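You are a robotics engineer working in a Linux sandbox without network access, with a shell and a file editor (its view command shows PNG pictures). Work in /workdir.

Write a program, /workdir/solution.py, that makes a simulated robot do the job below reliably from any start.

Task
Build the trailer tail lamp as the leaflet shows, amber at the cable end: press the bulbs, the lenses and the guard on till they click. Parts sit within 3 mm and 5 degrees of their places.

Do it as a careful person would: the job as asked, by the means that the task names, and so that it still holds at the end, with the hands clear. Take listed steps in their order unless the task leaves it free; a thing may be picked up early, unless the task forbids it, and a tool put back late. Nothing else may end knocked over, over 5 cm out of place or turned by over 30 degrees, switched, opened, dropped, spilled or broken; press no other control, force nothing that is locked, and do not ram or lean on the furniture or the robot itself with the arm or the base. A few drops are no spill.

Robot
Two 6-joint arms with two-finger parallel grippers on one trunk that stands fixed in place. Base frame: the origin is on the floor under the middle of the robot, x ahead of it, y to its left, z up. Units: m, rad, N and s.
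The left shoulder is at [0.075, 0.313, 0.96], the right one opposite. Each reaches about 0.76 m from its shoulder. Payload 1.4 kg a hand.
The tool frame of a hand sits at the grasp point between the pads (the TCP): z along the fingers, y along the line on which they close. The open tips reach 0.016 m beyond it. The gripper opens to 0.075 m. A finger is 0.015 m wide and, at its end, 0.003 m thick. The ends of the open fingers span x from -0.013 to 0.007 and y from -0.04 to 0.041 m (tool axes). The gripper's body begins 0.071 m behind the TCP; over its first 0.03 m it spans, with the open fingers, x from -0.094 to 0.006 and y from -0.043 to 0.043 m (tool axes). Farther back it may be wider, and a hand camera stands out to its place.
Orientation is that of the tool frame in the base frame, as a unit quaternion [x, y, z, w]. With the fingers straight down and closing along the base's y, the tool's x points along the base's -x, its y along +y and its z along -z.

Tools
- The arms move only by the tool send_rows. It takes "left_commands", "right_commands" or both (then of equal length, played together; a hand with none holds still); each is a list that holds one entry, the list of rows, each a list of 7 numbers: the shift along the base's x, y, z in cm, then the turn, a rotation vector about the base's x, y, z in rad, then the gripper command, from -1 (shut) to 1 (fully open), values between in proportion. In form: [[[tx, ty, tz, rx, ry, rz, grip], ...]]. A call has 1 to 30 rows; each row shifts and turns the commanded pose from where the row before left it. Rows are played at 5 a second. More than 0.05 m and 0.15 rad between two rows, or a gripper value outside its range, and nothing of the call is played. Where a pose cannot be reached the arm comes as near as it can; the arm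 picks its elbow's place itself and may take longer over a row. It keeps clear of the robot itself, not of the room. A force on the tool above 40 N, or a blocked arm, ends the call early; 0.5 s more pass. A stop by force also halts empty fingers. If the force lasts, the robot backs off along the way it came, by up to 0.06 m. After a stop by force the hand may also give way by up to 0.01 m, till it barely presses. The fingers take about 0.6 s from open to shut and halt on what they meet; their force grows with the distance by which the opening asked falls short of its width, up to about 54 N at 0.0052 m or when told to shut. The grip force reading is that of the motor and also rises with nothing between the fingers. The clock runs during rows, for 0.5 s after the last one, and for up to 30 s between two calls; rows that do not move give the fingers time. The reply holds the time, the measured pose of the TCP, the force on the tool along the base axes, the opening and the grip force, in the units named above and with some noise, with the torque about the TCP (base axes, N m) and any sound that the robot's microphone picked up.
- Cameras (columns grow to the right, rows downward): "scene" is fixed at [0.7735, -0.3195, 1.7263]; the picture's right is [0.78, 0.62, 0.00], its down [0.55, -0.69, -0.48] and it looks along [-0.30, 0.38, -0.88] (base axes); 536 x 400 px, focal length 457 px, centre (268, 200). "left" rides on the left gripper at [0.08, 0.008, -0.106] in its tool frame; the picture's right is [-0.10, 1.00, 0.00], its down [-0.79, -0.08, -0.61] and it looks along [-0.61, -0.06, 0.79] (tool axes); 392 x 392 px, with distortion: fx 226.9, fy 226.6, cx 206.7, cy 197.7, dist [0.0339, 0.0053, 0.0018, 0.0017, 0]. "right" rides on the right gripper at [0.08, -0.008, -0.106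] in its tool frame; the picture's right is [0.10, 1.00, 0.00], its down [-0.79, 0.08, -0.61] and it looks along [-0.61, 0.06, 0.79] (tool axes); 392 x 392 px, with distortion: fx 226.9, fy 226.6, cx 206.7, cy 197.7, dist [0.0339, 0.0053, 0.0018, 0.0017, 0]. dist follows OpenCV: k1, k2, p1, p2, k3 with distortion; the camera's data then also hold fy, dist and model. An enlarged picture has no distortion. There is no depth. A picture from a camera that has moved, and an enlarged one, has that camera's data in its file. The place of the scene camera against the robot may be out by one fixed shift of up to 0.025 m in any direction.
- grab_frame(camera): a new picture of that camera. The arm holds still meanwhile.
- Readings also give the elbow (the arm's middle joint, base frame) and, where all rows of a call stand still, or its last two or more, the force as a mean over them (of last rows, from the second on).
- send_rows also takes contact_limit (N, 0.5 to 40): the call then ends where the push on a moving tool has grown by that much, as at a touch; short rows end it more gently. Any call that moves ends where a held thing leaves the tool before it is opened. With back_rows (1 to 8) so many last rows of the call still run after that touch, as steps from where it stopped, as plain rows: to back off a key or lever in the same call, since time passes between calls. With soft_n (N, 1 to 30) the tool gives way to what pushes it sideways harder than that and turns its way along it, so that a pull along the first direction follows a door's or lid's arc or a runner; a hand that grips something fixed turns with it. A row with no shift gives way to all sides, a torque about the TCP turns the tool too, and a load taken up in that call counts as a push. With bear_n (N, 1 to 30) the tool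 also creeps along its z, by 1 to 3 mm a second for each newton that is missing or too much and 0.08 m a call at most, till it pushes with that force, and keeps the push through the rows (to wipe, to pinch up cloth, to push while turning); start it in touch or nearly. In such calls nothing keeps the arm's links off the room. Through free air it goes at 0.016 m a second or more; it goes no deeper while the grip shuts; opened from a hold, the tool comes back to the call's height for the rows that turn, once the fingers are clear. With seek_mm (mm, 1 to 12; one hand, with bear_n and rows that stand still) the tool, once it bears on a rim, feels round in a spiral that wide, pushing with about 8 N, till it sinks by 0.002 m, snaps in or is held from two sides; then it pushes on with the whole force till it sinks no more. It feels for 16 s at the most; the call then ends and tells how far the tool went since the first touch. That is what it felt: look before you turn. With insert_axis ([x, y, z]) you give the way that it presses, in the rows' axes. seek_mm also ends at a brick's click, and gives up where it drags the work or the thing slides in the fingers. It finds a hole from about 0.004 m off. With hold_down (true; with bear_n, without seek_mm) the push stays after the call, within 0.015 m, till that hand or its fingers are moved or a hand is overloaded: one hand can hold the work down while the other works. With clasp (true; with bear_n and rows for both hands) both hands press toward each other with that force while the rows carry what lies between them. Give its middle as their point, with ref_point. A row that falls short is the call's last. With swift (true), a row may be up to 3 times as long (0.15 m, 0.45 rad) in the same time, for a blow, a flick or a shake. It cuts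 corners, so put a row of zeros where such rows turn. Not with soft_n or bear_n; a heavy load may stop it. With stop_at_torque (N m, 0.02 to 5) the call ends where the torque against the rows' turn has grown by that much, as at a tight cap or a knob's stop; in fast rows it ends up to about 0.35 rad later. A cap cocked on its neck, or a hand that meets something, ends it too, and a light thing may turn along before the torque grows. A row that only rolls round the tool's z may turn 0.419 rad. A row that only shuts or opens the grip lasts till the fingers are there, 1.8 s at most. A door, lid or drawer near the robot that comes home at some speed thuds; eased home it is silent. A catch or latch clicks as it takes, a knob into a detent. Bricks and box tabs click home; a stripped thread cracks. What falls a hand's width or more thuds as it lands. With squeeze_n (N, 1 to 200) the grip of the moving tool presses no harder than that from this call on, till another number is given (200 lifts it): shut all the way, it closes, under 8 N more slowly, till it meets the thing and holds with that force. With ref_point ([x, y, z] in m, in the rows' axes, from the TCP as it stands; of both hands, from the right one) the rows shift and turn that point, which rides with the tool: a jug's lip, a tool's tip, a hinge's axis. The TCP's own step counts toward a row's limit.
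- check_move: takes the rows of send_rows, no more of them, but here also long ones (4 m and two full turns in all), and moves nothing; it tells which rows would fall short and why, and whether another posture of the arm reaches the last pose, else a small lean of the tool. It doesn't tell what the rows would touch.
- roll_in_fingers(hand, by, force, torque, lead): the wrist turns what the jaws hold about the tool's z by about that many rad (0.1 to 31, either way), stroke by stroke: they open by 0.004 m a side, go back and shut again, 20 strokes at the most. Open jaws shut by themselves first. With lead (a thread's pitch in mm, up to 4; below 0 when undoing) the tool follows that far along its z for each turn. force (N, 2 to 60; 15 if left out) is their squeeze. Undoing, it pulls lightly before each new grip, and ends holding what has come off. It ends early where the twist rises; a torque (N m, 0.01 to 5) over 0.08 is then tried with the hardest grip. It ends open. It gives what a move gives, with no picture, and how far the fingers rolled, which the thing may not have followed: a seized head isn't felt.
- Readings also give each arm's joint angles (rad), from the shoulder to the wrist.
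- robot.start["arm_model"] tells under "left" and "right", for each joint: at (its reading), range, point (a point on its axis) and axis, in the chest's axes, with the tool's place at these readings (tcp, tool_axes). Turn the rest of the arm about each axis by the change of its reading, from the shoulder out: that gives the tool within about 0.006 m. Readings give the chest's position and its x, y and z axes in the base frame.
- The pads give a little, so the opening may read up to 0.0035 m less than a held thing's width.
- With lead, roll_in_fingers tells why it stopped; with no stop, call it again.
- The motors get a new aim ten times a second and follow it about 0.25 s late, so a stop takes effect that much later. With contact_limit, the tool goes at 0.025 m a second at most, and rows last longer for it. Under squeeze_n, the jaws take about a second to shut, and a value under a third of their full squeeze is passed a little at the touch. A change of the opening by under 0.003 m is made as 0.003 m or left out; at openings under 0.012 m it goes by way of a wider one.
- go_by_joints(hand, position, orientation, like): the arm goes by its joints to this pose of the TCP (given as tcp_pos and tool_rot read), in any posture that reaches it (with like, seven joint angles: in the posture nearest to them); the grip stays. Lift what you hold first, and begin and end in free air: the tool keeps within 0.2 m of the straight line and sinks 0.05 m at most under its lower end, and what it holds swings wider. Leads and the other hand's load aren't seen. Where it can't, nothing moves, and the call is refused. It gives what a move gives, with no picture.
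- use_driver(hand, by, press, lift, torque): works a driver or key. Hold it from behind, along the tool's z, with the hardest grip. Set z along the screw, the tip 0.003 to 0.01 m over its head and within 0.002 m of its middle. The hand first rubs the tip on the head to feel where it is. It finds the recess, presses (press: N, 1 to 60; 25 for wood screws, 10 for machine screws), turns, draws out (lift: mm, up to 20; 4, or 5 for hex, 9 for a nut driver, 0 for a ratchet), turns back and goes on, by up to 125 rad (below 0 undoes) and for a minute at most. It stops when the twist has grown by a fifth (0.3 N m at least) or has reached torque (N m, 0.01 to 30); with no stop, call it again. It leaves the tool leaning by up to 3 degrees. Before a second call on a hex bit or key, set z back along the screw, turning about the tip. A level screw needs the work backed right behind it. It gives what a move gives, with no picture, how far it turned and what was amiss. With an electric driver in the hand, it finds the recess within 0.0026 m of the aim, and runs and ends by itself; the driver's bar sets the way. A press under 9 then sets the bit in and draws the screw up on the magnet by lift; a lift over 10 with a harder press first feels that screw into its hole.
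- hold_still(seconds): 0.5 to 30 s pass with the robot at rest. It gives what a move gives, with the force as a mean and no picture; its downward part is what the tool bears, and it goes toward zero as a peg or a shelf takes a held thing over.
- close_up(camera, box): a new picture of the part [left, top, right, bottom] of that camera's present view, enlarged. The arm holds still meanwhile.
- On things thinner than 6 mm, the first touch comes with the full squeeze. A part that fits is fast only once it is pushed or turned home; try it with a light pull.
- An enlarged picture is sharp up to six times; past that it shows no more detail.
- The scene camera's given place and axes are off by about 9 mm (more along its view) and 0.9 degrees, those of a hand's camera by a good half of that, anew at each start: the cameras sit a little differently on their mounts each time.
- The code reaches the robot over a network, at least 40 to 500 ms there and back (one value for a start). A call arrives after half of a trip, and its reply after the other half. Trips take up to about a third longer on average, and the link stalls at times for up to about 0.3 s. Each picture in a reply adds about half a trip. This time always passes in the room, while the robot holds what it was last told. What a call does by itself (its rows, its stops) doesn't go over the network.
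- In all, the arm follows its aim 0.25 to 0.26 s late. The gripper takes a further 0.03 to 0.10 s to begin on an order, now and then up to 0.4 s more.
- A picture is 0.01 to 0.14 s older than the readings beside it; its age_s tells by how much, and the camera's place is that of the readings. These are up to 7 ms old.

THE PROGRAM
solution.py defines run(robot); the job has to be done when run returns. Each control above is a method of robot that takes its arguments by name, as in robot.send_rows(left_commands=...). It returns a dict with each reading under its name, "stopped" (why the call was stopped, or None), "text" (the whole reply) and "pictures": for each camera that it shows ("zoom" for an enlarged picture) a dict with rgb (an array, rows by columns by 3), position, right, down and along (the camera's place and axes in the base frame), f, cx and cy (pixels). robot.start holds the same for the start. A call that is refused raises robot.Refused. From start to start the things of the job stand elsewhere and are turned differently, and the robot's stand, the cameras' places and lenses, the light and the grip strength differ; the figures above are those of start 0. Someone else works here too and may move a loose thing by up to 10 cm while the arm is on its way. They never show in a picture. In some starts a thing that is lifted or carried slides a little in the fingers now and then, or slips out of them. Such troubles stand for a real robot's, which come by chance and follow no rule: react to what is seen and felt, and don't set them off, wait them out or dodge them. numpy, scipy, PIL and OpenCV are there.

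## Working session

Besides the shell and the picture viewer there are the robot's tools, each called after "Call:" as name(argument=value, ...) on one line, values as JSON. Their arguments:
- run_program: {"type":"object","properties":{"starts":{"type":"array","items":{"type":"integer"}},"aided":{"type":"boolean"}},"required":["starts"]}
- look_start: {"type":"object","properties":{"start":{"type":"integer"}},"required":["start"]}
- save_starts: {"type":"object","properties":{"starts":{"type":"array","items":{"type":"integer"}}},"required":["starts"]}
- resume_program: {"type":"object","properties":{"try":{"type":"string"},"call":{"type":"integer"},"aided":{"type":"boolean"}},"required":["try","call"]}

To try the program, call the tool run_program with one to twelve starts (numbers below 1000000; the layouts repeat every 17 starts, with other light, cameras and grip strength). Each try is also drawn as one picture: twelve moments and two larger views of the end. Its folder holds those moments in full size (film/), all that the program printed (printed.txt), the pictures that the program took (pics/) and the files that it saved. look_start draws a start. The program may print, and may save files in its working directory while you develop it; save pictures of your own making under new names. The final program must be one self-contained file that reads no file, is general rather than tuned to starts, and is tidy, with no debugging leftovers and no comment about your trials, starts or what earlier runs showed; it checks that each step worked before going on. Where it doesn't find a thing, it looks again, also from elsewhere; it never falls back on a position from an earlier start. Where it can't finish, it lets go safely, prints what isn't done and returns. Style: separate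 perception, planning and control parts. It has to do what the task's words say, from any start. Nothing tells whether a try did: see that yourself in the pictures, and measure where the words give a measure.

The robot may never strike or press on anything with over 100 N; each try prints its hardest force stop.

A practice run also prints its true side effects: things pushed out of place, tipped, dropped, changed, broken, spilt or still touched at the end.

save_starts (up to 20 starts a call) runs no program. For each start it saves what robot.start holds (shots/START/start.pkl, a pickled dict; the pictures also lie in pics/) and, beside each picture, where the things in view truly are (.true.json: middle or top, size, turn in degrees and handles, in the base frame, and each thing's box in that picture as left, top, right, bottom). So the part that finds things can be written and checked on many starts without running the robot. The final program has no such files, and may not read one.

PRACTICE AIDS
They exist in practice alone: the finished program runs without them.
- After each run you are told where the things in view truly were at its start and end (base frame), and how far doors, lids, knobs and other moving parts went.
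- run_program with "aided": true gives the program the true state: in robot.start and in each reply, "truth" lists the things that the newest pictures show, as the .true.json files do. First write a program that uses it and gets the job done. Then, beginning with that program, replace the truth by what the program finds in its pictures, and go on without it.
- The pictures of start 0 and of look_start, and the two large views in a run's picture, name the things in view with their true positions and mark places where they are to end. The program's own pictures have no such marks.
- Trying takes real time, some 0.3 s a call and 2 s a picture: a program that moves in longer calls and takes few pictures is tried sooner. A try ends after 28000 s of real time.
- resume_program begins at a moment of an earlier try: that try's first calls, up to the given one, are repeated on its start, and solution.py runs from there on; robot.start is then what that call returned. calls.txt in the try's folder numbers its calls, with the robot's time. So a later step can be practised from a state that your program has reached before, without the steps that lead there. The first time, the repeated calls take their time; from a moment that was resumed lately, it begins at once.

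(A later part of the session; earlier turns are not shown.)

```bash
sleep 30; cat /tmp/a.txt /tmp/b.txt | awk '$2>75' | sed -E 's/ +/ /g' | python3 -c "
import sys,re
for l in sys.stdin:
    d=[float(x) for x in re.findall(r'\[([^\]]*)\]',l)[1].split()]
    if 'BAD' in l or max(map(abs,d))>1.5: print(l.strip())" | head -50
```

```text
129 319 BAD tilt 55 sup 0.58 q 0.30 -> 0.65 0.32 [-1.9 -1.7 0.3] [ 0.4 0.3 -0.9]
130 324 BAD tilt 55 sup 0.59 q 0.28 -> 0.67 0.33 [-2.1 -1. 0.5] [-1.2 4.7 2.8]
131 329 BAD tilt 55 sup 0.65 q 0.28 -> 0.68 0.29 [-0.5 -0.5 -1. ] [ 0.1 -0. -0. ]
131 528 tilt 49 sup 0.67 q 0.30 -> 0.74 0.33 [-1.3 -0.4 0.9] [ 2.6 -3.7 3.7]
133 180 BAD tilt -22 sup 0.58 q 0.54 -> 0.60 0.54 [0. 4.9 5.8] [ 0.1 0. -0. ]
133 192 BAD tilt -25 sup 0.53 q 0.53 -> 0.59 0.56 [-0.4 -5.9 5.1] [-0.6 -0.1 -1.6]
133 194 BAD tilt -25 sup 0.56 q 0.52 -> 0.56 0.52 [-0.9 0. 3.5] [-0. -0. -0.1]
133 509 BAD tilt 42 sup 0.69 q 0.23 -> 0.71 0.23 [-1.7 0.3 0.3] [ 0.4 0.3 -0.1]
133 570 BAD tilt 49 sup 0.59 q 0.30 -> 0.68 0.32 [-0.9 -1.6 1. ] [ 0.4 1.1 -1.4]
134 235 BAD tilt 55 sup 0.73 q 0.12 -> 0.73 0.12 [ 1.2 -1.4 -0.5] [ 0.1 0. -0.1]
134 249 BAD tilt 55 sup 0.74 q 0.15 -> 0.77 0.15 [ 0.3 0.4 -0.2] [-0.1 -0. 0. ]
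134 332 BAD tilt 50 sup 0.64 q 0.30 -> 0.64 0.30 [-0.4 1.3 0.7] [0. 0. 0.]
134 412 tilt 50 sup 0.55 q 0.31 -> 0.58 0.30 [-0.4 -0.8 -0.6] [0.8 1.7 1.2]
137 81 tilt 44 sup 0.18 q 0.17 -> 0.18 0.17 [-12.4 -9.7 -3.9] [-0.8 -0.1 1.7]
137 81 tilt 44 sup 0.13 q 0.10 -> 0.18 0.13 [-1.2 1.4 8.3] [-6.9 -0.6 -5.4]
137 81 tilt 44 sup 0.19 q 0.17 -> 0.26 0.20 [-9.7 -7.8 -8.7] [-4.2 3.8 5.3]
137 81 tilt 44 sup 0.15 q 0.11 -> 0.18 0.12 [ 7.9 1.4 -4.4] [-5.6 2.6 -2.8]
137 81 tilt 44 sup 0.27 q 0.22 -> 0.30 0.24 [ 8.1 -1.9 -3.5] [-2.5 4.6 4.7]
137 81 tilt 44 sup 0.18 q 0.12 -> 0.20 0.13 [ 5.8 -0.4 0.4] [ 0.4 1.8 -5.1]
137 81 tilt 44 sup 0.16 q 0.11 -> 0.21 0.14 [-2. 0.9 0.5] [ 2.9 0.7 -13.9]
137 81 tilt 44 sup 0.21 q 0.15 -> 0.23 0.16 [ 2.7 -2. 8.5] [-4.6 2.8 -1.7]
137 81 tilt 44 sup 0.17 q 0.12 -> 0.22 0.15 [ 6.4 5.5 -4.4] [-3.1 -2.4 -0.1]
137 81 tilt 44 sup 0.16 q 0.12 -> 0.22 0.15 [-9.6 1.8 -9.1] [7.3 3.5 2.6]
137 81 tilt 44 sup 0.22 q 0.16 -> 0.29 0.22 [12.3 3.3 -5.2] [-4.3 -6.3 4.6]
137 81 tilt 44 sup 0.20 q 0.14 -> 0.20 0.12 [-9.5 -8.2 -8.3] [12.7 11. 12.3]
137 81 tilt 44 sup 0.29 q 0.23 -> 0.34 0.26 [ 9.1 -2.7 -2.6] [-3.5 5. 7.3]
137 81 tilt 44 sup 0.19 q 0.13 -> 0.21 0.14 [2.4 1.3 4.6] [-2.4 0.5 1.8]
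137 81 tilt 44 sup 0.15 q 0.10 -> 0.18 0.12 [-3.7 -2.1 -2.4] [-5.1 -0.2 -8.6]
137 81 tilt 44 sup 0.16 q 0.11 -> 0.20 0.13 [ 0.5 0.7 -0.6] [ -2.3 5.1 -11. ]
137 81 tilt 44 sup 0.18 q 0.14 -> 0.21 0.15 [ 7.1 -2.5 10.9] [-0.2 -2. 0.7]
137 81 tilt 44 sup 0.21 q 0.15 -> 0.22 0.16 [ 1.6 -2.3 4.8] [-0.9 3. 1.7]
137 81 tilt 44 sup 0.18 q 0.13 -> 0.22 0.14 [5.9 0.4 9. ] [-12.1 -7.5 -5.7]
138 380 tilt 29 sup 0.62 q 0.41 -> 0.68 0.43 [0.7 0.4 0.6] [-1.4 -0.2 2.5]
138 457 tilt 30 sup 0.51 q 0.19 -> 0.72 0.21 [ 0.5 -0.2 1.5] [ 0.5 0.3 -1.9]
138 700 tilt 58 sup 0.47 q 0.04 -> 0.67 0.05 [ 1. -0.9 -1.9] [-1.7 0.8 2.1]
138 764 BAD tilt 56 sup 0.61 q 0.09 -> 0.61 0.09 [-0.5 -0.4 1.2] [ 0. 0. -0.]
138 779 BAD tilt 56 sup 0.64 q 0.07 -> 0.68 0.07 [0.4 0.3 0.9] [ 0.3 0.2 -0. ]
138 794 BAD tilt 56 sup 0.67 q 0.08 -> 0.68 0.08 [ 0.1 -0.1 1.1] [ 0.8 1.2 -0.7]
138 807 BAD tilt 56 sup 0.65 q 0.09 -> 0.66 0.09 [0.2 0.4 1.2] [ 0.6 0.9 -0.7]
138 852 BAD tilt 38 sup 0.55 q 0.24 -> 0.65 0.26 [ 0.1 -0.6 2.8] [ 0. 0.7 -1. ]
119 295 BAD tilt 45 sup 0.72 q 0.58 -> 0.72 0.59 [-0.2 -1.5 -0.9] [-0. 0. 0.]
121 160 tilt 29 sup 0.66 q 0.57 -> 0.68 0.58 [ 0.8 -0.1 0.1] [-0.6 1.4 1.7]
121 284 tilt 50 sup 0.70 q 0.59 -> 0.73 0.52 [ 0.2 -1.1 -0. ] [-4.4 3.1 4.6]
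121 364 tilt 30 sup 0.64 q 0.50 -> 0.70 0.53 [ 0.6 -1.1 -0.8] [-1.2 -0. 2. ]
122 270 tilt 55 sup 0.68 q 0.44 -> 0.76 0.56 [-0.2 -0.7 -0.1] [-0.6 6.8 5.1]
123 229 BAD tilt 55 sup 0.64 q 0.58 -> 0.65 0.59 [-1.2 -2.3 -0.5] [0. 0.1 0. ]
123 285 BAD tilt 55 sup 0.70 q 0.41 -> 0.70 0.42 [ 0. -0.6 -0.6] [ 0. -0. 0.1]
123 297 tilt 55 sup 0.58 q 0.36 -> 0.67 0.38 [-4.5 0.8 2. ] [ 2.9 -0.8 -3. ]
123 426 BAD tilt 50 sup 0.65 q 0.12 -> 0.69 0.13 [-1.7 0.2 -0.5] [ 0.6 -0.6 -0.5]
128 293 BAD tilt 55 sup 0.71 q 0.54 -> 0.73 0.56 [-1.4 -1.4 -0.6] [0.1 0.2 0.1]
```

View /workdir/v/a.png

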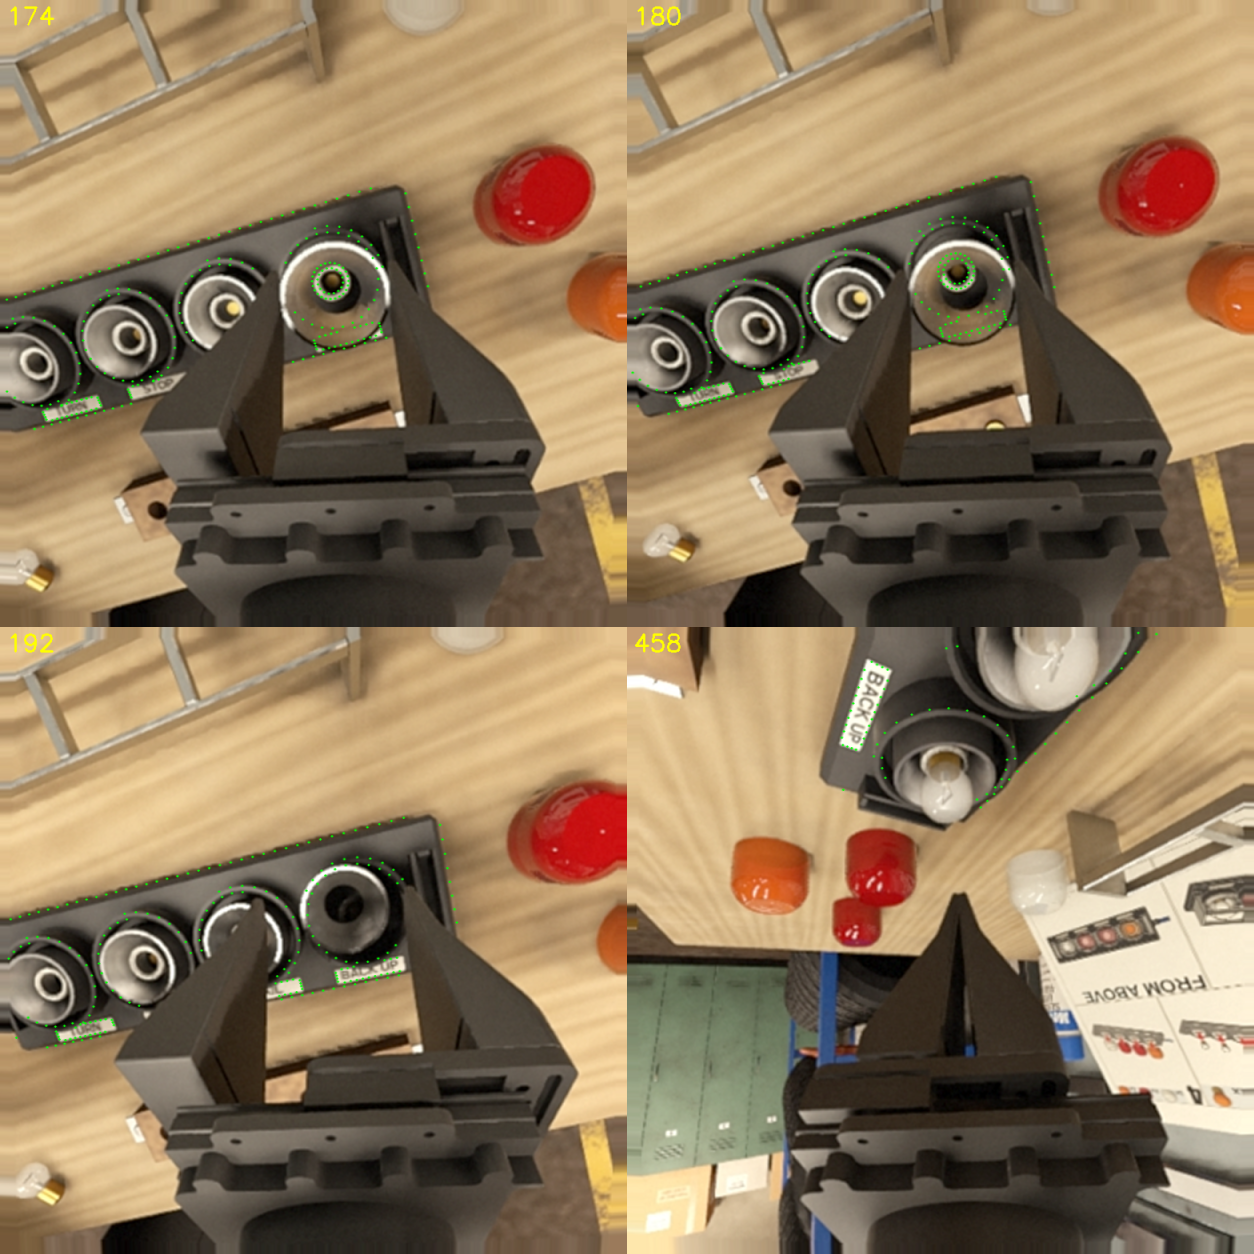

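```bash
cd /workdir; cat src/p0_head.py src/p1_geometry.py src/p2_kinematics.py src/p4a_room.py
```

```text
"""Builds the trailer tail lamp: reflectors, bulbs, lenses and the stone guard.

The file has five parts: geometry, kinematics, perception, planning and control, followed by the job.
Poses are 4 x 4 matrices. The world frame is the base frame, pinned to the bench by the lamp housing.
"""
import functools
import itertools
from collections import Counter
from dataclasses import dataclass, replace

import cv2
import numpy as np
from scipy import ndimage
from scipy.optimize import least_squares
from scipy.spatial import ConvexHull
from scipy.spatial.transform import Rotation


# ======================================================================================================
# Geometry. Most functions also take stacks of angles and poses.
# ======================================================================================================

UP = np.array([0.0, 0.0, 1.0])
BENCH_Z = 0.74


def rot_about(axis, angle):
    m = np.zeros((*np.shape(angle), 3, 3))
    i, j = (axis + 1) % 3, (axis + 2) % 3
    m[..., axis, axis] = 1
    m[..., i, i] = m[..., j, j] = np.cos(angle)
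    m[..., j, i], m[..., i, j] = np.sin(angle), -np.sin(angle)
    return m


rot_x, rot_y, rot_z = (functools.partial(rot_about, axis) for axis in range(3))


def rot_exp(vector):
    return cv2.Rodrigues(np.array(vector, float))[0]


def rot_log(matrix):
    return Rotation.from_matrix(matrix).as_rotvec()


def pose(rot=np.eye(3), at=(0, 0, 0)):
    m = np.zeros((*np.broadcast_shapes(rot.shape[:-2], np.shape(at)[:-1]), 4, 4))
    m[..., :3, :3], m[..., :3, 3], m[..., 3, 3] = rot, at, 1
    return m


def turned(rot, vector):
    return (rot @ np.asarray(vector, float)[..., None])[..., 0]


def inverse(m):
    back = m[..., :3, :3].swapaxes(-1, -2)
    return pose(back, -turned(back, m[..., :3, 3]))


def apply(m, points):
    points = np.asarray(points, float)
    return points @ m[..., :3, :3].swapaxes(-1, -2) + (m[..., None, :3, 3] if points.ndim > 1 else m[..., :3, 3])


def shifted(m, by):
    return pose(m[..., :3, :3], m[..., :3, 3] + by)


def twist(x):
    """The pose with shift x[:3] and rotation vector x[3:6]."""
    return pose(rot_exp(x[3:6]), x[:3])


def untwist(m):
    return np.concatenate([m[..., :3, 3], rot_log(m[..., :3, :3])], -1)


def spun(m, centre, angles):
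    """A pose, turned by each of the angles about the upright through centre."""
    return pose(rot_z(angles), centre) @ shifted(m, -centre)


def gap(a, b):
    """The distance and the angle between two poses."""
    cosine = ((a[..., :3, :3] * b[..., :3, :3]).sum((-1, -2)) - 1) / 2
    return np.linalg.norm(a[..., :3, 3] - b[..., :3, 3], axis=-1), np.arccos(np.clip(cosine, -1, 1))


def unit(v):
    return v / (np.linalg.norm(v, axis=-1, keepdims=True) + 1e-12)


CORNERS = unit(np.array(list(itertools.product((-1.0, 0.0, 1.0), repeat=3))))


def angle_between(a, b):
    return np.arctan2(np.linalg.norm(np.cross(a, b)), np.dot(a, b))


def turn_between(a, b):
    """The shortest rotation that takes direction a to direction b."""
    return rot_exp(unit(np.cross(unit(a), unit(b))) * angle_between(a, b))


def heading(v):
    return np.arctan2(v[..., 1], v[..., 0])


def circle(count):
    return np.arange(count) * 2 * np.pi / count


def on_bench(x, y, yaw=0.0):
    return pose(rot_z(yaw), (x, y, BENCH_Z))


def flat_distance(a, b):
    return np.linalg.norm(a[..., :2] - b[..., :2], axis=-1)


class Solid:
    """A convex body, given by points whose hull it is."""

    def __init__(self, points, planes=None):
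        self.points = np.asarray(points, float)
        self.planes = np.unique(np.round(ConvexHull(points).equations, 7), axis=0) if planes is None else planes
        self.low, self.high = self.points.min(0), self.points.max(0)

    @classmethod
    def box(cls, xs, ys, zs):
        return cls(list(itertools.product(xs, ys, zs)))

    @classmethod
    def round(cls, profile, x=0.0):
        """A body of revolution about the vertical through (x, 0), from its (radius, height) pairs."""
        return cls([(x + r * np.cos(a), r * np.sin(a), z) for r, z in profile for a in circle(16)])

    def placed(self, m):
        normals = self.planes[:, :3] @ m[:3, :3].T
        return Solid(apply(m, self.points), np.c_[normals, self.planes[:, 3] - normals @ m[:3, 3]])

    def distance(self, points):
        """Each point's distance from the box around the body."""
        return np.linalg.norm(np.maximum(np.maximum(self.low - points, points - self.high), 0), axis=-1)

    def holds(self, point, margin):
        """Whether a point lies in the body, or within margin of it."""
        return (self.planes[:, :3] @ point + self.planes[:, 3]).max() < margin

    def hides(self, points, eye):
        """Which points the body hides from the eye."""
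        length = np.linalg.norm(eye - points, axis=1)
        slope = (eye - points) @ self.planes[:, :3].T / length[:, None]
        slope[np.abs(slope) < 1e-9] = 1e-9
        t = -(points @ self.planes[:, :3].T + self.planes[:, 3]) / slope
        enter, leave = np.where(slope < 0, t, -9).max(1), np.where(slope > 0, t, 9).min(1)
        return (leave > np.maximum(enter, 0) + 0.0015) & (enter < length)


# ======================================================================================================
# Kinematics: the arm as it is read, and the arm as the pictures show it to be
# ======================================================================================================

SIDES = ("left", "right")
ARM_FOOT = {"left": np.array([0.06, 0.3, 0.96]), "right": np.array([0.06, -0.3, 0.96])}
SHOULDER, UPPER_ARM, FOREARM, WRIST, ELBOW_BEND = 0.02, 0.264, 0.25224, 0.074, 0.2402
TOOL = np.array([0.044, 0.0, 0.1663])
# Joints: azimuth, shoulder, elbow, wrist pitch, wrist yaw, roll.
JOINT_LOW = np.array([-2.0, -1.536, ELBOW_BEND + 0.1, -1.536, -1.536, -2.059])
JOINT_HIGH = np.array([2.0, 2.059, 3.054, 1.536, 1.536, 2.059])
FULL_OPENING, NO_LOAD = 0.075, np.zeros((0, 3))
PARKED = {side: np.array([1.8 * np.sign(foot[1]), -0.1, 1.7, 1.3, 0, 0]) for side, foot in ARM_FOOT.items()}


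def hand_rot(azimuth, tilt):
    """The fingers lean by tilt towards azimuth and close across it; the camera looks that way too."""
    return rot_z(azimuth) @ rot_y(np.pi - tilt)


def link_pitches(q):
    return np.cumsum(q[..., 1:4], -1) - (0, ELBOW_BEND, 0)


def skeleton(side, q):
    """A point on each joint's axis, the axes, and the pose of the TCP."""
    plane, pitch = rot_z(q[..., 0]), link_pitches(q)
    steps = np.zeros((*q.shape, 3))
    steps[..., 1, 0] = SHOULDER
    steps[..., 2:5, ::2] = np.stack([np.sin(pitch), np.cos(pitch)], -1) * [[UPPER_ARM], [FOREARM], [WRIST]]
    points = ARM_FOOT[side] + np.cumsum(steps, -2) @ plane.swapaxes(-1, -2)
    wrist = plane @ rot_y(pitch[..., 2])
    hand = wrist @ rot_x(q[..., 4]) @ rot_z(q[..., 5])
    axes = np.stack([plane[..., 2], *[plane[..., 1]] * 3, wrist[..., 0], hand[..., 2]], -2)
    return points, axes, pose(hand, points[..., 5, :] + hand @ TOOL)


def forward(side, q):
    return skeleton(side, q)[2]


def backward(side, m):
    """The joint angles for a pose of the TCP; not numbers if it is too far."""
    w = apply(m, -TOOL) - ARM_FOOT[side]
    azimuth = heading(w)
    r = rot_z(-azimuth) @ m[..., :3, :3]
    pitch = np.arctan2(r[..., 0, 2], r[..., 2, 2]) % (2 * np.pi)
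    x, z = np.hypot(w[..., 0], w[..., 1]) - SHOULDER - WRIST * np.sin(pitch), w[..., 2] - WRIST * np.cos(pitch)
    cosine = (x * x + z * z - UPPER_ARM ** 2 - FOREARM ** 2) / (2 * UPPER_ARM * FOREARM)
    bend = np.arccos(np.where(np.abs(cosine) <= 1, cosine, np.nan))
    shoulder = np.arctan2(x, z) - np.arctan2(FOREARM * np.sin(bend), UPPER_ARM + FOREARM * np.cos(bend))
    elbow = bend + ELBOW_BEND
    return np.stack([azimuth, shoulder, elbow, pitch - shoulder - elbow,
                     -np.arcsin(np.clip(r[..., 1, 2], -1, 1)), np.arctan2(r[..., 1, 0], r[..., 1, 1])], -1)


def joint_room(q):
    """How far the joints are from their nearest end."""
    return np.nan_to_num(np.minimum(q - JOINT_LOW, JOINT_HIGH - q).min(-1), nan=-1.0)


class ArmModel:
    """Maps joint readings to true poses; it learns from pictures of the housing."""

    # Expected sizes of: joint zeros (6), sag (3), the foot's pose (6), the camera's mount (6).
    SPREAD = np.r_[0.004, 0.015, 0.015, 0.05, 0.015, 0.06, [0.008] * 3,
                   [0.03] * 3, 0.012, 0.015, 0.03, [0.004] * 3, [0.006] * 3]
    # The shares of the upper arm, the forearm and the hand in the weight about each joint.
    LEVERS = np.array([[0, 0.5, 0, 0, 0, 0], [0, 0.4, 0.75, 0, 0, 0], [0, 0.1, 0.25, 1, 0, 0]])

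    def __init__(self, side, mount):
        self.side, self.given_mount = side, mount
        self.forget()

    def forget(self, other=None):
        """Starts afresh; with the trunk's place as the other arm's model has it, if that is given."""
        self.sightings, self.ready, x = [], False, np.zeros(len(self.SPREAD))
        if other:
            x[9:15] = untwist(pose(at=-ARM_FOOT[self.side]) @ other.foot @ pose(at=ARM_FOOT[self.side]))
        self.adopt(x)

    def adopt(self, x):
        self.x = x
        self.foot = pose(at=ARM_FOOT[self.side]) @ twist(x[9:15]) @ pose(at=-ARM_FOOT[self.side])
        self.mount = self.given_mount @ twist(x[15:21])

    def offsets(self, q):
        return self.x[:6] + np.sin(link_pitches(q)) @ self.LEVERS * np.r_[0, self.x[6:9], 0, 0]

    def tcp(self, q):
        return self.foot @ forward(self.side, q + self.offsets(q))

    def camera(self, q):
        return self.tcp(q) @ self.mount

    def joints(self, m):
        """The readings at which the TCP truly has this pose."""
        q = backward(self.side, inverse(self.foot) @ m)
        return q - self.offsets(q - self.x[:6])

    def learn(self, q, housing, seen, covariance):
        """Takes in that at readings q the housing had the pose seen in the camera's frame."""
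        tcp = apply(inverse(self.camera(q) @ seen), self.tcp(q)[:3, 3])
        lever = np.eye(6)
        lever[:3, 3:] = np.cross(np.eye(3), tcp)
        unmodelled = lever @ np.diag([0.0005] * 3 + [0.002] * 3) ** 2 @ lever.T
        self.sightings.append((q, housing, seen, np.linalg.cholesky(np.linalg.inv(covariance + unmodelled)).T))
        self.adopt(least_squares(self.misfit, self.x, x_scale=self.SPREAD, max_nfev=8).x)

    def agreeing(self):
        """How many of the sightings the model explains."""
        return sum(gap(self.camera(q) @ seen, housing)[0] < 0.003 for q, housing, seen, _ in self.sightings)

    def misfit(self, x):
        self.adopt(x)
        q, housing, seen, weight = map(np.array, zip(*self.sightings))
        errors = turned(weight, untwist(inverse(self.camera(q) @ seen) @ housing))
        errors /= (1 + (errors ** 2).sum(1, keepdims=True) / 40) ** 0.25
        return np.r_[errors.ravel(), x / self.SPREAD]



# ======================================================================================================
# Planning, 1: room for the hand
# ======================================================================================================

TALLEST_PART = 0.062
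RISE = 0.055    # the hand comes and goes straight up and down by this much, and looks from there


class Relief:
    """The height of whatever stands on the bench, on a grid."""
    STEP, CORNER, CELLS = 0.002, np.array([0.0, -1.0]), np.array([550, 1000])

    def __init__(self, solids):
        self.maps = {0: np.full(self.CELLS[::-1], BENCH_Z, np.float32)}
        for solid in solids:
            cells = self.cells(solid.points)
            low, high = cells.min(0), cells.max(0) + 1
            covered = cv2.fillConvexPoly(np.zeros((high - low)[::-1], np.uint8), cv2.convexHull(cells - low), 1)
            rows, columns = np.nonzero(covered)
            places = (np.c_[columns, rows] + low) * self.STEP + self.CORNER
            roof = solid.planes[solid.planes[:, 2] > 0.05]
            top = (-(places @ roof[:, :2].T + roof[:, 3]) / roof[:, 2]).min(1)
            np.maximum.at(self.maps[0], (rows + low[1], columns + low[0]), top)

    def cells(self, points):
        return np.clip((points[..., :2] - self.CORNER) / self.STEP + 0.5, 0, self.CELLS - 1).astype(np.int32)

    def headroom(self, points, margin):
        """How far the lowest of each set of points is above all that stands within margin of it."""
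        steps = round(margin / self.STEP)
        if steps not in self.maps:
            square = cv2.dilate(self.maps[0], np.ones((3, 3), np.uint8), iterations=(steps + 1) // 2)
            self.maps[steps] = cv2.dilate(square, cv2.getStructuringElement(cv2.MORPH_CROSS, (3, 3)), iterations=steps // 2)
        cells = self.cells(points)
        return (points[..., 2] - self.maps[steps][cells[..., 1], cells[..., 0]]).min(-1)


def finger_points(width, depths):
    """Points on the edges of both fingers, in the tool frame, for each of a stack of openings."""
    z, back, thick = FINGER[::-1].T
    half = np.asarray(width)[..., None, None] / 2
    edges = np.array([(x, side * y, depth, side) for depth in depths for side in (-1, 1)
                      for x in np.linspace(np.interp(depth, z, back), FINGER_FRONT, 3)
                      for y in (-0.005 if depth > 0 else 0, np.interp(depth, z, thick))])
    return edges[:, :3] + half * edges[:, 3:] * (0, 1, 0)


def finger_ends(tcp, width):
    return apply(tcp, finger_points(width, (0.016, 0.008, 0, -0.01, -0.02, -0.03)))


BODY_POINTS = np.array([*itertools.product(np.linspace(-0.098, 0.007, 5), np.linspace(-0.047, 0.047, 4), [-0.064]),
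                        *PALM.points, (0.03, 0, -0.116), (0.055, 0, -0.116),
                        *((x, y, z) for x, z in ((0.091, -0.1), (0.107, -0.12), (0.087, -0.135)) for y in (-0.021, 0, 0.021))])


def hand_body(tcp, width):
    return np.concatenate([apply(tcp, BODY_POINTS), apply(tcp, finger_points(width, (-0.041, -0.054)))], -2)


def arm_headroom(relief, model, q, margin):
    """The headroom of the forearm and of the wrist's motors, taken as balls."""
    joints, axes, _ = skeleton(model.side, q + model.offsets(q))
    balls = np.stack([joints[..., 2:4, :].mean(-2), joints[..., 3, :], joints[..., 4, :],
                      joints[..., 4, :] - 0.07 * axes[..., 4, :]], -2)
    return relief.headroom(apply(model.foot, balls), 0.044 + margin) - 0.048


def trunk_room(model, q, width):
    """How much more than needed the hand is off the robot's trunk: as the robot reckons it, and truly."""
    rooms = []
    for tcp, needed in ((forward(model.side, q), 0.019), (forward(model.side, q + model.offsets(q)), 0.01)):
        points = np.concatenate([hand_body(tcp, width), apply(tcp, finger_points(width, (0.016, -0.01)))], -2)
        rooms += [solid.distance(points).min(-1) - needed for solid in TRUNK]
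    return np.min(rooms, axis=0)


def lifted(model, tcp, height):
    """The pose this high on the way up from a working pose. Close to the trunk, that way bends away from it."""
    slant = np.interp((inverse(model.foot) @ tcp)[..., 0, 3], (0.205, 0.23), (0.8, 0))
    return shifted(tcp, np.multiply.outer(height, UP) + np.multiply.outer(slant * np.maximum(0, height - 0.012), (1, 0, 0)))


def working_cost(relief, model, tcp, width):
    """How awkward each of a stack of working poses is; infinite if the hand does not fit or reach."""
    midway = lifted(model, tcp, 0.025)
    q, raised = model.joints(tcp), model.joints(lifted(model, tcp, RISE))
    room = np.minimum(joint_room(q), joint_room(raised) + 0.02)
    swerve = np.abs((midway - tcp)[:, 0, 3] * tcp[:, 0, 1])
    stretch = 2 * np.maximum(0, 1 - q[:, 2]) + np.clip(1.25 - raised[:, 2], 0, 0.4)
    cost = 2 * np.maximum(0, 1 - room / 0.35) ** 2 + stretch + 200 * swerve
    cost = np.where((room > 0.04) & (swerve < 0.006), cost, np.inf)
    left = np.nonzero(cost < np.inf)[0]
    ends, body = finger_ends(tcp[left], width[left]), hand_body(tcp[left], width[left])
    tightness, clear = np.full(len(left), np.inf), np.arange(len(left))
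    for margin, price in ((0.002, 2.5), (0.004, 1.0), (0.006, 0.4), (0.01, 0.0)):
        clear = clear[(relief.headroom(ends[clear], margin) > 0.002) & (relief.headroom(body[clear], 2 * margin) > 1.5 * margin)]
        tightness[clear] = price
    cost[left] += tightness
    left = left[tightness < np.inf]
    room = np.min([*(trunk_room(model, each, width[left]) for each in (q[left], model.joints(midway[left]), raised[left])),
                   arm_headroom(relief, model, q[left], 0.012)], axis=0)
    fits = (room > 0) & (relief.headroom(finger_ends(midway[left], width[left]), 0.002) > 0.002)
    sight = np.linspace(model.camera(raised[left])[:, :3, 3], tcp[left, :3, 3], 12, axis=1)[:, :8]
    cost[left] += np.where(fits, np.maximum(0, 1.5 - room / 0.015) + 3 * (relief.headroom(sight, 0.006) < 0), np.inf)
    return cost


def travel_room(relief, model, q, width, load, margin=0.02):
    """The headroom at each of a stack of postures: over the relief, and also over any part that it may lack."""
    tcp = model.tcp(q)
    points = np.concatenate([hand_body(tcp, width), apply(tcp, np.r_[finger_points(width, (0.016, -0.01)), load])], -2)
    room = np.minimum(relief.headroom(points, margin), arm_headroom(relief, model, q, margin))
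    return room, np.minimum(room, points[..., 2].min(-1) - BENCH_Z - TALLEST_PART)


def joint_distance(a, b):
    return np.abs((a - b) * (1.6, 1.4, 1.2, 1, 1, 0.8)).max(-1)


def ladder(model, q, width):
    """Postures that lead away from q: straight up as far as that goes, then drawn in. Also how many are straight."""
    raised = model.joints(lifted(model, model.tcp(q), np.arange(0.02, 0.15, 0.02)))
    fine = (joint_room(raised) > 0.015) & (trunk_room(model, np.nan_to_num(raised), width) > 0.007)
    rungs = np.r_[[q], raised[np.cumprod(fine) > 0]]
    drawn_in = np.r_[q[0], PARKED[model.side][1:]]
    return np.r_[rungs, np.linspace(rungs[-1], drawn_in, 4)[1:]], len(rungs)


def route(relief, model, start, goal, width, load):
    """Joint waypoints from start to goal that keep well above the relief; None if there are none.

    load: the points of what is held, in the tool frame.
    """
    def price(a, b):
        q = np.moveaxis(np.linspace(*np.broadcast_arrays(a, b), 20), 0, -2)
        room, safe_room = travel_room(relief, model, q, width, load)
        tightest = np.minimum(room, trunk_room(model, q, width) - 0.007).min(-1)
        strides = np.linalg.norm(np.diff(model.tcp(q)[..., :2, 3], axis=-2), axis=-1)
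        lowness = np.maximum(0, 0.03 - safe_room) + 2 * np.maximum(0, 0.03 - room)
        return (joint_distance(a, b) + 500 * (strides * lowness[..., 1:]).sum(-1)
                + 150 * np.maximum(0, 0.025 - safe_room.min(-1)) + 2000 * np.maximum(0, -tightest))

    ladders = []
    for end in (start, goal):
        rungs, straight = ladder(model, end, width)
        steps = np.r_[joint_distance(rungs[:straight - 1], rungs[1:straight]), price(rungs[straight - 1:-1], rungs[straight:])]
        ladders.append((rungs, np.r_[0, np.cumsum(steps)]))
    (up, up_price), (down, down_price) = ladders
    total = up_price[:, None] + price(up[:, None], down[None]) + down_price
    i, j = np.unravel_index(total.argmin(), total.shape)
    return [*up[1:i + 1], *down[j::-1]] if total[i, j] < 25 else None


def viewpoints(relief, model, point, distances):
    """Postures from which the hand's camera has a point in the free part of its picture."""
    rots = hand_rot(circle(24)[:, None], np.linspace(-0.4, 0.8, 7)).reshape(-1, 3, 3)
    eyes = point - np.multiply.outer(distances, turned(rots @ model.mount[:3, :3], unit(np.array([0, -0.35, 1]))))
    q = model.joints(pose(rots, eyes - turned(rots, model.mount[:3, 3]))).reshape(-1, 6)
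    q = q[(joint_room(q) > 0.1) & (q[:, 2] > 0.7)]     # a stretched arm sags to the end of its elbow's range
    return q[(travel_room(relief, model, q, FULL_OPENING, NO_LOAD, 0.04)[1] > 0.04) & (trunk_room(model, q, FULL_OPENING) > 0.022)]


def clearness(camera, points, solids):
    """How well a hand's camera sees each point, from 0 to 1. The hand itself fills the lower part of its picture."""
    x, y, z = apply(inverse(camera), points).T
    inside = np.clip(np.min([0.75 * z - np.abs(x), 0.78 * z + y, -0.08 * z - y], axis=0) / 0.03, 0, 1)
    for solid in solids:
        inside[solid.hides(points, camera[:3, 3])] = 0
    return inside * np.minimum(1, 0.36 * (camera[2, 3] - points[:, 2]) / (x * x + y * y + z * z)) ** 2
```

```bash
cd /workdir; cat src/p3d_bench.py
```

```text
# ======================================================================================================
# Perception, 3: finding the things on the bench
# ======================================================================================================

# How many there are of each kind and colour; each kind is sought before those that it may hide.
STOCK = {(LEAFLET, ""): 1, (GUARD, ""): 1, (LENS, "amber"): 1, (LENS, "red"): 2, (LENS, "clear"): 1,
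         (REFLECTOR, ""): 4, (BLOCK, ""): 1, (BULB, "amber"): 1, (BULB, "clear"): 3}
SURE = 0.67     # a find of less quality may be a mistake
SEARCH_GRID = np.array([*itertools.product(np.arange(0.18, 0.83, 0.04), np.arange(-0.76, 0.77, 0.04), [BENCH_Z + 0.02])])


@dataclass(eq=False)
class Thing:
    shape: Shape
    pose: np.ndarray
    colour: str = ""
    quality: float = 0.0    # of the best fit so far
    detail: float = 0.0     # pixels per metre in the picture that gave its pose

    @property
    def middle(self):
        return apply(self.pose, self.shape.middle)

    @property
    def solids(self):
        return [solid.placed(self.pose) for solid in self.shape.solids]

    @property
    def is_aloft(self):
        return at_rest(self.shape, self.pose) is self.pose

    def sits_on(self, seat):
        return self.pose[2, 2] > 0.99 and gap(self.pose, seat)[0] < 0.008


def paint_at(view, points, percentile=50):
    """The logarithms of red, green and blue at these points."""
    pixels = np.clip(np.round(view.project(points)).astype(int), 0, view.size - 1)
    return np.percentile(np.log(view.rgb[pixels[:, 1], pixels[:, 0]] + 20.0), percentile, axis=0)


def colour_of(view, shape, m):
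    if shape not in (LENS, BULB):
        return ""
    points = apply(m, shape.middle + 0.55 * shape.RADIUS * CORNERS)
    if shape is BULB:   # its brass cap may stand before the glass, or shine through it
        points = np.r_[points, apply(m, 0.85 * shape.RADIUS * CORNERS)]
        points = points[~shape.solids[0].placed(m).hides(1.5 * points - 0.5 * view.eye, view.eye)]
    red, green, blue = paint_at(view, points)
    return "clear" if red - blue < 0.9 else "red" if green - blue < 0.35 * (red - blue) else "amber"


def find_housing(view, centre, radius, mounted=(), hints=()):
    """The housing's best fit within radius of centre. Its blue cable tells which way round it lies.

    mounted: the bodies on it, in its own frame. hints: poses near which it is likely to be.
    """
    def tried(m, reach=0.015, swing=0.06):
        fit = best_fit(view, HOUSING, m @ pose(rot_z(np.arange(-swing, swing + 0.01, 0.03))), reach,
                       [0.03, 0.03, 0.02, 0.05, 0.05, 0.1], [solid.placed(m) for solid in mounted])
        cable = apply(fit.pose, HOUSING.CABLE)
        red, _, blue = paint_at(view, cable)
        fit.quality += 0.2 * (blue - red > 0.3 and view.shows(cable).all())
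        return fit

    def rank(fit):
        """The wells are all alike, so a fit that has some of them outside the picture may be off by whole wells."""
        outline = apply(fit.pose, HOUSING.outline(apply(inverse(fit.pose), view.eye))[:, :3])
        return fit.quality + 0.5 * view.shows(outline).mean() + 0.05 * any(gap(fit.pose, hint)[0] < 0.01 for hint in hints)

    guesses = match_plan(view, HOUSING.plans[0], centre, radius, HOUSING.yaws, 5)
    fits = [tried(guess @ rest) for guess in guesses for rest in HOUSING.rests] + [tried(hint, 0.05, 0.3) for hint in hints]
    if fits:
        best = max(fits, key=lambda fit: fit.quality)
        fits += [tried(best.pose @ pose(at=(wells * HOUSING.PITCH, 0, 0))) for wells in range(-3, 4)]
    return max((fit for fit in fits if fit.quality > HOUSING.least_quality), key=rank, default=None)


def count_wells(views, fits):
    """The housing's fits in several views, all shifted by that number of whole wells which suits the views best."""
    def shifted_fits(wells):
        return [best_fit(view, HOUSING, [fit.pose @ pose(at=(wells * HOUSING.PITCH, 0, 0))], 0.004, [0.02] * 3 + [0.08] * 3)
                for view, fit in zip(views, fits)]

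    return max([fits, *map(shifted_fits, (-2, -1, 1, 2))], key=lambda each: sum(fit.quality for fit in each))


def seen_as(view, shape, fit):
    return Thing(shape, fit.pose, colour_of(view, shape, fit.pose), fit.quality, view.detail(apply(fit.pose, shape.middle)))


def under_sight(view, shape, guess, height, rests):
    """A shape's poses in these rests, each with its middle on the line of sight to a point this high over a guess."""
    poses = guess @ np.array(rests)
    middles = apply(poses, shape.middle)
    return shifted(poses, view.at_height(view.project(guess[:3, 3] + UP * height), middles[:, 2:]) - middles)


def parts_in_well(view, shape, seat, solids):
    """For each way in which a part may lie in a well, the one that best explains what is seen at a seat."""
    return [seen_as(view, shape, best_fit(view, shape, seat @ way, 0.002, [0.001] * 3 + [0.03] * 3, solids)) for way in shape.in_well]


def shows_socket(view, seat):
    """Whether the white ring of a bulb's socket is seen all round, as it is only in an empty well."""
    rings = np.array([ring(radius, HOUSING.SOCKET_TOP - BULB.seat, 24)[:, :3] for radius in (0.0062, 0.0095, 0.013)])
    for nudge in itertools.product((-0.0008, 0, 0.0008), (-0.0008, 0, 0.0008), [0]):
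        inside, top, outside = view.sample("grey", view.project(apply(seat, rings + nudge)))
        weakest, usual = np.percentile(top - (inside + outside) / 2, (8, 80))
        if weakest > max(0.04, 0.25 * usual):
            return True
    return False


def is_even(view, lens):
    """Whether nothing dark shows where a lens seems to be."""
    points = apply(lens.pose, LENS.middle + 0.013 * np.array([*itertools.product((-1, -0.5, 0, 0.5, 1), repeat=3)]))
    return paint_at(view, points)[0] - paint_at(view, points, 8)[0] < 0.4


def crossing(views, points):
    """The place nearest to the lines of sight from each view to its point."""
    across = np.array([1.002 * np.eye(3) - np.outer(*[unit(point - view.eye)] * 2) for view, point in zip(views, points)])
    return np.linalg.solve(across.sum(0), turned(across, np.array(points)).sum(0))


def part_in_hand(view, shape, expected, tcp, firm, solids):
    """The fit of a held part, and whether that is plainly not where it was expected."""
    jaws, play = (tcp, 0.0004) if firm else (None, 0.003)
    if firm:    # its middle is midway between the pads
        expected = shifted(expected, -apply(inverse(tcp) @ expected, shape.middle)[1] * tcp[:3, 1])
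    fit = best_fit(view, shape, [expected], 0, [0.0015, min(play, 0.0015), 0.0015] + [0.03] * 3, solids, 0.0007, 0, jaws)
    enough = 0.65
    if fit.support < 0.8:
        slides = [pose(rot_y(turn), (0, 0, depth)) for depth in (-0.004, 0, 0.005) for turn in np.linspace(-0.3, 0.3, 9)]
        starts = tcp @ np.array(slides) @ inverse(tcp) @ expected
        slid = best_fit(view, shape, starts, 0.008, [0.003, play, 0.003] + [0.06] * 3, solids, 0.0007, 0.1, jaws)
        before, after = (len(outline_in(view, shape, each.pose, solids)[0]) for each in (fit, slid))
        if slid.support * min(1, 1.2 * after / max(before, 1)) > fit.support + 0.12:    # few edges are easily matched
            fit, enough = slid, np.clip(fit.support + 0.2, 0.55, enough)
    return fit, fit.support > enough and outline_shift(view, shape, fit.pose, expected, solids) > 0.0005


def tipped_guard(view, guess, solids):
    """The guard's best fit near a guess, at any lean to either side."""
    turns = (rot_z(np.linspace(-0.06, 0.06, 7))[:, None] @ rot_y(np.array([-0.08, 0, 0.08]))).reshape(-1, 3, 3)
    middle, spread = pose(at=GUARD.middle), [0.02, 0.02, 0.015] + [0.15] * 3
    ways = [pose(turns @ rot_x(lean), UP * (0.036 + 0.04 * np.cos(lean))) @ inverse(middle)
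            for lean in np.radians((-90, -60, -30, 30, 60, 90))]
    fits = [best_fit(view, GUARD, under_sight(view, GUARD, guess, GUARD.RAIL_PLAN.height, way), 0.03, spread, solids) for way in ways]
    changes = np.array([pose(rot_x(turn), (x, 0, 0)) for turn in np.linspace(-0.4, 0.4, 7) for x in np.linspace(-0.068, 0.068, 5)])
    for _ in range(2):
        starts = max(fits, key=lambda fit: fit.quality).pose @ middle @ changes @ inverse(middle)
        fits.append(best_fit(view, GUARD, starts, 0.017, spread, solids))
    return max(fits, key=lambda fit: fit.quality)


def nearest_rest(shape, m):
    """The nearest pose in which a shape can lie still on the bench."""
    rest = min(itertools.chain(shape.rests, *shape.falls), key=lambda rest: abs(rest[2, 2] - m[2, 2]))
    axis = unit(m[:3, 2] * (1, 1, 0)) * np.hypot(*rest[:2, 2]) + UP * rest[2, 2]
    return pose(turn_between(m[:3, 2], axis) @ m[:3, :3], (*m[:2, 3], BENCH_Z + rest[2, 3]))


def at_rest(shape, m):
    """A pose as it must be if the shape lies on the bench; unchanged if it plainly lies on something else."""
    rested = nearest_rest(shape, m)
    raised = (apply(m, shape.feet) - apply(rested, shape.feet))[:, 2].max()
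    return rested if raised < 0.011 and gap(m, rested)[1] < 0.3 else m


class Bench:
    """What is known of the things on the bench."""

    def __init__(self):
        self.housing = None
        self.loose = []     # also the leaflet and the block
        self.fitted = []    # parts on the housing, each with its pose in the housing's frame
        self.lost = []      # parts that are no longer where they were last known to be
        self.phantoms = []  # finds that a closer look did not bear out
        self.ground = []    # points at which things have been seen to lie
        self.looks = np.zeros(len(SEARCH_GRID))     # how well each place has been searched
        self.searches = 0   # since the last loss; the more there were, the likelier it is that the part has fallen over

    def stock(self, shape, colour=None):
        return [thing for thing in self.loose if thing.shape is shape and colour in (None, thing.colour)]

    def wanted(self, shape, colour):
        return STOCK.get((shape, colour), 0) - sum((p.shape, p.colour) == (shape, colour) for p, _ in self.fitted)

    def missing(self, least_quality=0.0):
        return [kind for kind in STOCK if sum(thing.quality >= least_quality for thing in self.stock(*kind)) < self.wanted(*kind)]

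    def is_lost(self, shape):
        return any(part.shape is shape for part in self.lost)

    def things(self, but=()):
        return [thing for thing in [self.housing, *self.loose, *(part for part, _ in self.fitted)] if thing not in but]

    def solids(self, but=()):
        return [solid for thing in self.things(but) for solid in thing.solids]

    def screens(self, part):
        """The solids that may hide a part. In a well, those that it is nested with do not."""
        nest = [thing for thing, _ in self.fitted if part.shape.in_well and flat_distance(thing.middle, part.middle) < 0.025]
        return self.solids(but=[part, *nest])

    def bulk(self, but=()):
        return [solid.placed(thing.pose) for thing in self.things(but) for solid in thing.shape.bulk]

    def parts_near(self, point, distance):
        return [thing for thing in self.loose if thing.shape not in (LEAFLET, BLOCK)
                and flat_distance(apply(thing.pose, thing.shape.points), point).min() < distance]

    def beyond_ground(self, points):
        """How far points are outside the part of the bench on which things have been seen to lie."""
        hull = ConvexHull([self.housing.middle[:2], *self.ground], qhull_options="QJ").equations
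        return (points[..., :2] @ hull[:, :2].T + hull[:, 2]).max(-1)

    def mounted(self):
        return [solid.placed(seat) for part, seat in self.fitted for solid in part.shape.solids]

    def move_housing(self, m):
        self.housing = Thing(HOUSING, on_bench(*m[:2, 3], heading(m[:3, 0])))
        for part, seat in self.fitted:
            part.pose = self.housing.pose @ seat

    def lose(self, part, refuted=False):
        """Notes that a part has to be found anew. If a bulb was mistaken, so may the block have been."""
        self.loose = [thing for thing in self.loose if thing is not part]
        self.searches = 0
        if refuted:
            self.phantoms.append(part)
            self.doubt(self.stock(BLOCK) if part.shape is BULB else [])
        if part.quality >= SURE or not refuted:
            self.lost.append(part)
            self.looks[:] = 0

    def doubt(self, things):
        """Notes that things may no longer be where they were. Till they are seen again, the hands still keep off them."""
        for thing in things:
            thing.quality = 0.0
            self.looks[flat_distance(SEARCH_GRID, thing.middle) < 0.15] = 0
        self.lost += things

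    def search(self, view, centre, radius, robot_solids):
        """Takes in what a view shows, within radius of centre, of the kinds that are missing or in doubt."""
        for shape in dict.fromkeys(shape for shape, _ in self.missing(SURE)):
            if shape is BULB and not self.stock(BLOCK):
                continue
            view.known_edges.clear()    # they take much memory
            solids = robot_solids + self.solids(but=self.stock(shape))
            hiding = robot_solids if shape is GUARD else solids
            for plan in shape.plans:
                for guess in match_plan(view, plan, centre, radius, shape.yaws, shape.guesses, hiding):
                    finds = [self.try_guess(view, shape, solids, *way) for way in self.rests_at(view, shape, guess, plan.height)]
                    self.take_in(view, max(finds, key=lambda find: find.quality))
        seen = (np.linalg.norm(SEARCH_GRID - centre, axis=1) < radius) & view.shows(SEARCH_GRID, self.solids())
        for offset in rot_z(circle(4)) @ (0.03, 0, 0):
            seen &= view.shows(SEARCH_GRID + offset, robot_solids, border=10)
        self.looks += seen * np.minimum(1, view.detail(SEARCH_GRID) / 900) ** 2
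        self.searches += 1
        self.lost = [part for part in self.lost if any(shape is part.shape for shape, _ in self.missing(SURE))]

    def search_tops(self, views, shape, centre):
        """Takes in the part on the housing or the block on which several views agree best."""
        fits = [self.refit_housing(view, []) for view in views]
        for view, fit in zip(views, fits):
            view.locate(self.housing.pose @ inverse(fit.pose) @ view.pose if fit.support > 0.55 else view.pose)
        finds = [self.cross_check(views, found) for view in views for found in self.on_tops(view, shape, centre) if found.quality > 0.5]
        best = max(finds, key=lambda found: found.quality + 0.04 * any(map(found.sits_on, self.free_seats(shape))), default=None)
        if best and best.quality > 0.64:
            self.take_in(views[0], best)

    def search_tipped_guard(self, views, centre):
        """Takes in the guard at that lean on which several views agree best. One view may show it leaning the wrong way."""
        def rated(m):
            fits = [best_fit(view, GUARD, [m], 0.01, [0.005] * 3 + [0.02] * 3, solids) for view in views]
            return Thing(GUARD, at_rest(GUARD, m), quality=np.mean(sorted(fit.quality for fit in fits)[-3:]))

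        solids = self.solids(but=self.stock(GUARD))
        fits = [tipped_guard(view, guess, solids) for view in views for plan, count in ((GUARD.plans[0], 4), (GUARD.RAIL_PLAN, 2))
                for guess in match_plan(view, plan, centre, 0.25, GUARD.yaws, count)]
        best = max((rated(fit.pose) for fit in fits if fit.quality > 0.6), key=lambda found: found.quality, default=None)
        if best and best.quality * self.credit(best) > 0.58:
            best.quality = max(best.quality, SURE)
            self.loose = [thing for thing in self.loose if thing.shape is not GUARD] + [best]

    def free_seats(self, shape):
        taken = sum(part.shape is shape for part, _ in self.fitted)
        return [self.housing.pose @ pose(at=(x, 0, shape.seat)) for x in HOUSING.WELLS[taken:]]

    def tops(self):
        return [self.housing, *self.stock(BLOCK)]

    def is_over_tops(self, point):
        return any(solid.holds(point, 0.03) for thing in self.tops() for solid in thing.solids[:2])

    def clashes(self, found):
        """Whether a find reaches into the housing's plate or the block, or is a part that is known already."""
        points = apply(found.pose, found.shape.points)
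        return (any(body.holds(point, -0.004) for thing in self.tops() for body in thing.solids[:1] for point in points)
                or any(flat_distance(thing.middle, found.middle) < 0.7 * found.shape.size
                       for thing in self.things() if thing.shape is found.shape and thing.quality >= SURE))

    def on_tops(self, view, shape, centre):
        """What one view suggests of parts of this shape that lie in wells, or any way up on the housing or the block."""
        for seat in self.free_seats(shape):
            yield from parts_in_well(view, shape, seat, self.screens(Thing(shape, seat)))
        for plan in shape.plans:
            guesses = [guess for guess in match_plan(view, plan, centre, 0.2, shape.yaws, 30) if self.is_over_tops(guess[:3, 3])]
            for guess, way in itertools.product(guesses[:10], shape.perches):
                starts = under_sight(view, shape, guess, plan.height, way)
                solids = self.screens(Thing(shape, starts[0]))
                yield seen_as(view, shape, best_fit(view, shape, starts, 0.013, [0.02, 0.02, 0.008] + [0.15] * 3, solids))

    def cross_check(self, views, found):
        """A find, placed and rated by all the views that show it. Among the housing's many edges, one view proves little."""
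        def fits_near(m, reach):
            return [seen_as(view, shape, best_fit(view, shape, [m], reach, [reach] * 3 + [0.06] * 3, solids)) for view in views]

        shape, solids = found.shape, self.screens(found)
        top = found.middle + shape.RADIUS * (0.6 * UP + 0.3 * CORNERS)
        views = [view for view in views if view.shows(top, solids).mean() > 0.7]
        if len(views) < 2:
            return Thing(shape, found.pose)
        middle = crossing(views, [each.middle for each in fits_near(found.pose, 0.2 * shape.size)])
        found.pose = shifted(found.pose, middle - found.middle)
        if self.clashes(found):
            return Thing(shape, found.pose)
        found.quality = self.credit(found) * np.mean([each.quality * (0.6 if shape is LENS and not is_even(view, each) else 1)
                                                      for view, each in zip(views, fits_near(found.pose, 0.001))])
        for seat in self.free_seats(BULB) if shape is BULB else ():
            if flat_distance(seat[:3, 3], found.middle) < 0.025:
                found.quality *= 0 if any(shows_socket(view, seat) for view in views) else 1.15
        return found

    def refit_housing(self, view, solids):
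        """The housing's fit close to where it is known to be, behind these and the known solids."""
        return best_fit(view, HOUSING, [self.housing.pose], 0.012, [0.005] * 3 + [0.02] * 3, solids + self.solids(but=[self.housing]))

    def rests_at(self, view, shape, guess, height):
        """The ways in which a shape may lie where its plan was matched: stacks of poses, each with its odds."""
        if len(shape.yaws) > 1:
            poses = guess @ pose(rot_z(np.linspace(-0.02, 0.02, 9) / shape.size))
        else:
            poses = under_sight(view, shape, guess, height, shape.rests)
        if shape is BULB:
            x, y, _ = apply(inverse(self.stock(BLOCK)[0].pose), poses[0, :3, 3])
            poses = poses[:1] if np.hypot(np.subtract(Block.HOLES, x), y).min() < 0.009 else poses[1:]
        if not self.is_lost(shape):
            return [(poses, 1)]
        ways = [(way, min(0.92, 0.76 + 0.04 * self.searches)) for way in shape.falls]
        below = apply(guess, np.linspace(shape.feet[0], shape.feet[-1], 9))
        if shape is GUARD and any(solid.holds(point, 0.04) for solid in self.solids(but=self.stock(GUARD)) for point in below):
            ways += [(way, 0.95) for way in GUARD.perches]
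        return [(poses, 1), *((under_sight(view, shape, guess, height, way), odds) for way, odds in ways)]

    def try_guess(self, view, shape, solids, starts, odds):
        spread = [0.02, 0.02, shape.height_doubt, 0.02, 0.02, 0.3]
        found = seen_as(view, shape, best_fit(view, shape, starts, 0.01 + 0.08 * shape.size, spread, solids))
        found.pose = at_rest(shape, found.pose)
        found.quality *= odds * self.credit(found)
        if shape.size < 0.05 and any(solid.holds(found.middle, 0.3 * shape.size) for solid in solids):
            found.quality *= 0.6
        return found

    def credit(self, found):
        """A find counts for less if one like it has been refuted."""
        alike = [other for other in self.phantoms if other.shape is found.shape and other.pose[:3, 2] @ found.pose[:3, 2] > 0.8]
        return 0.8 if any(np.linalg.norm(other.middle - found.middle) < 0.5 * found.shape.size for other in alike) else 1.0

    def take_in(self, view, found):
        """Adds a find that is good enough, unless a better one of the same thing or enough of its kind are known."""
        shape, sight = found.shape, unit(found.middle - view.eye)
        if found.quality < shape.least_quality:
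            return
        if found.quality >= SURE:
            self.ground += list(apply(found.pose, shape.feet)[:, :2])
        for known in self.stock(shape):
            if np.linalg.norm(np.cross(known.middle - found.middle, sight)) < 0.7 * shape.size:
                if found.detail * found.quality ** 2 > known.detail * known.quality ** 2:
                    self.loose[self.loose.index(known)] = found
                found.quality = known.quality = max(found.quality, known.quality)
                return
        self.loose.append(found)
        rivals = self.stock(shape, found.colour)
        if len(rivals) > self.wanted(shape, found.colour):
            self.loose.remove(min(rivals, key=lambda thing: thing.quality))
```

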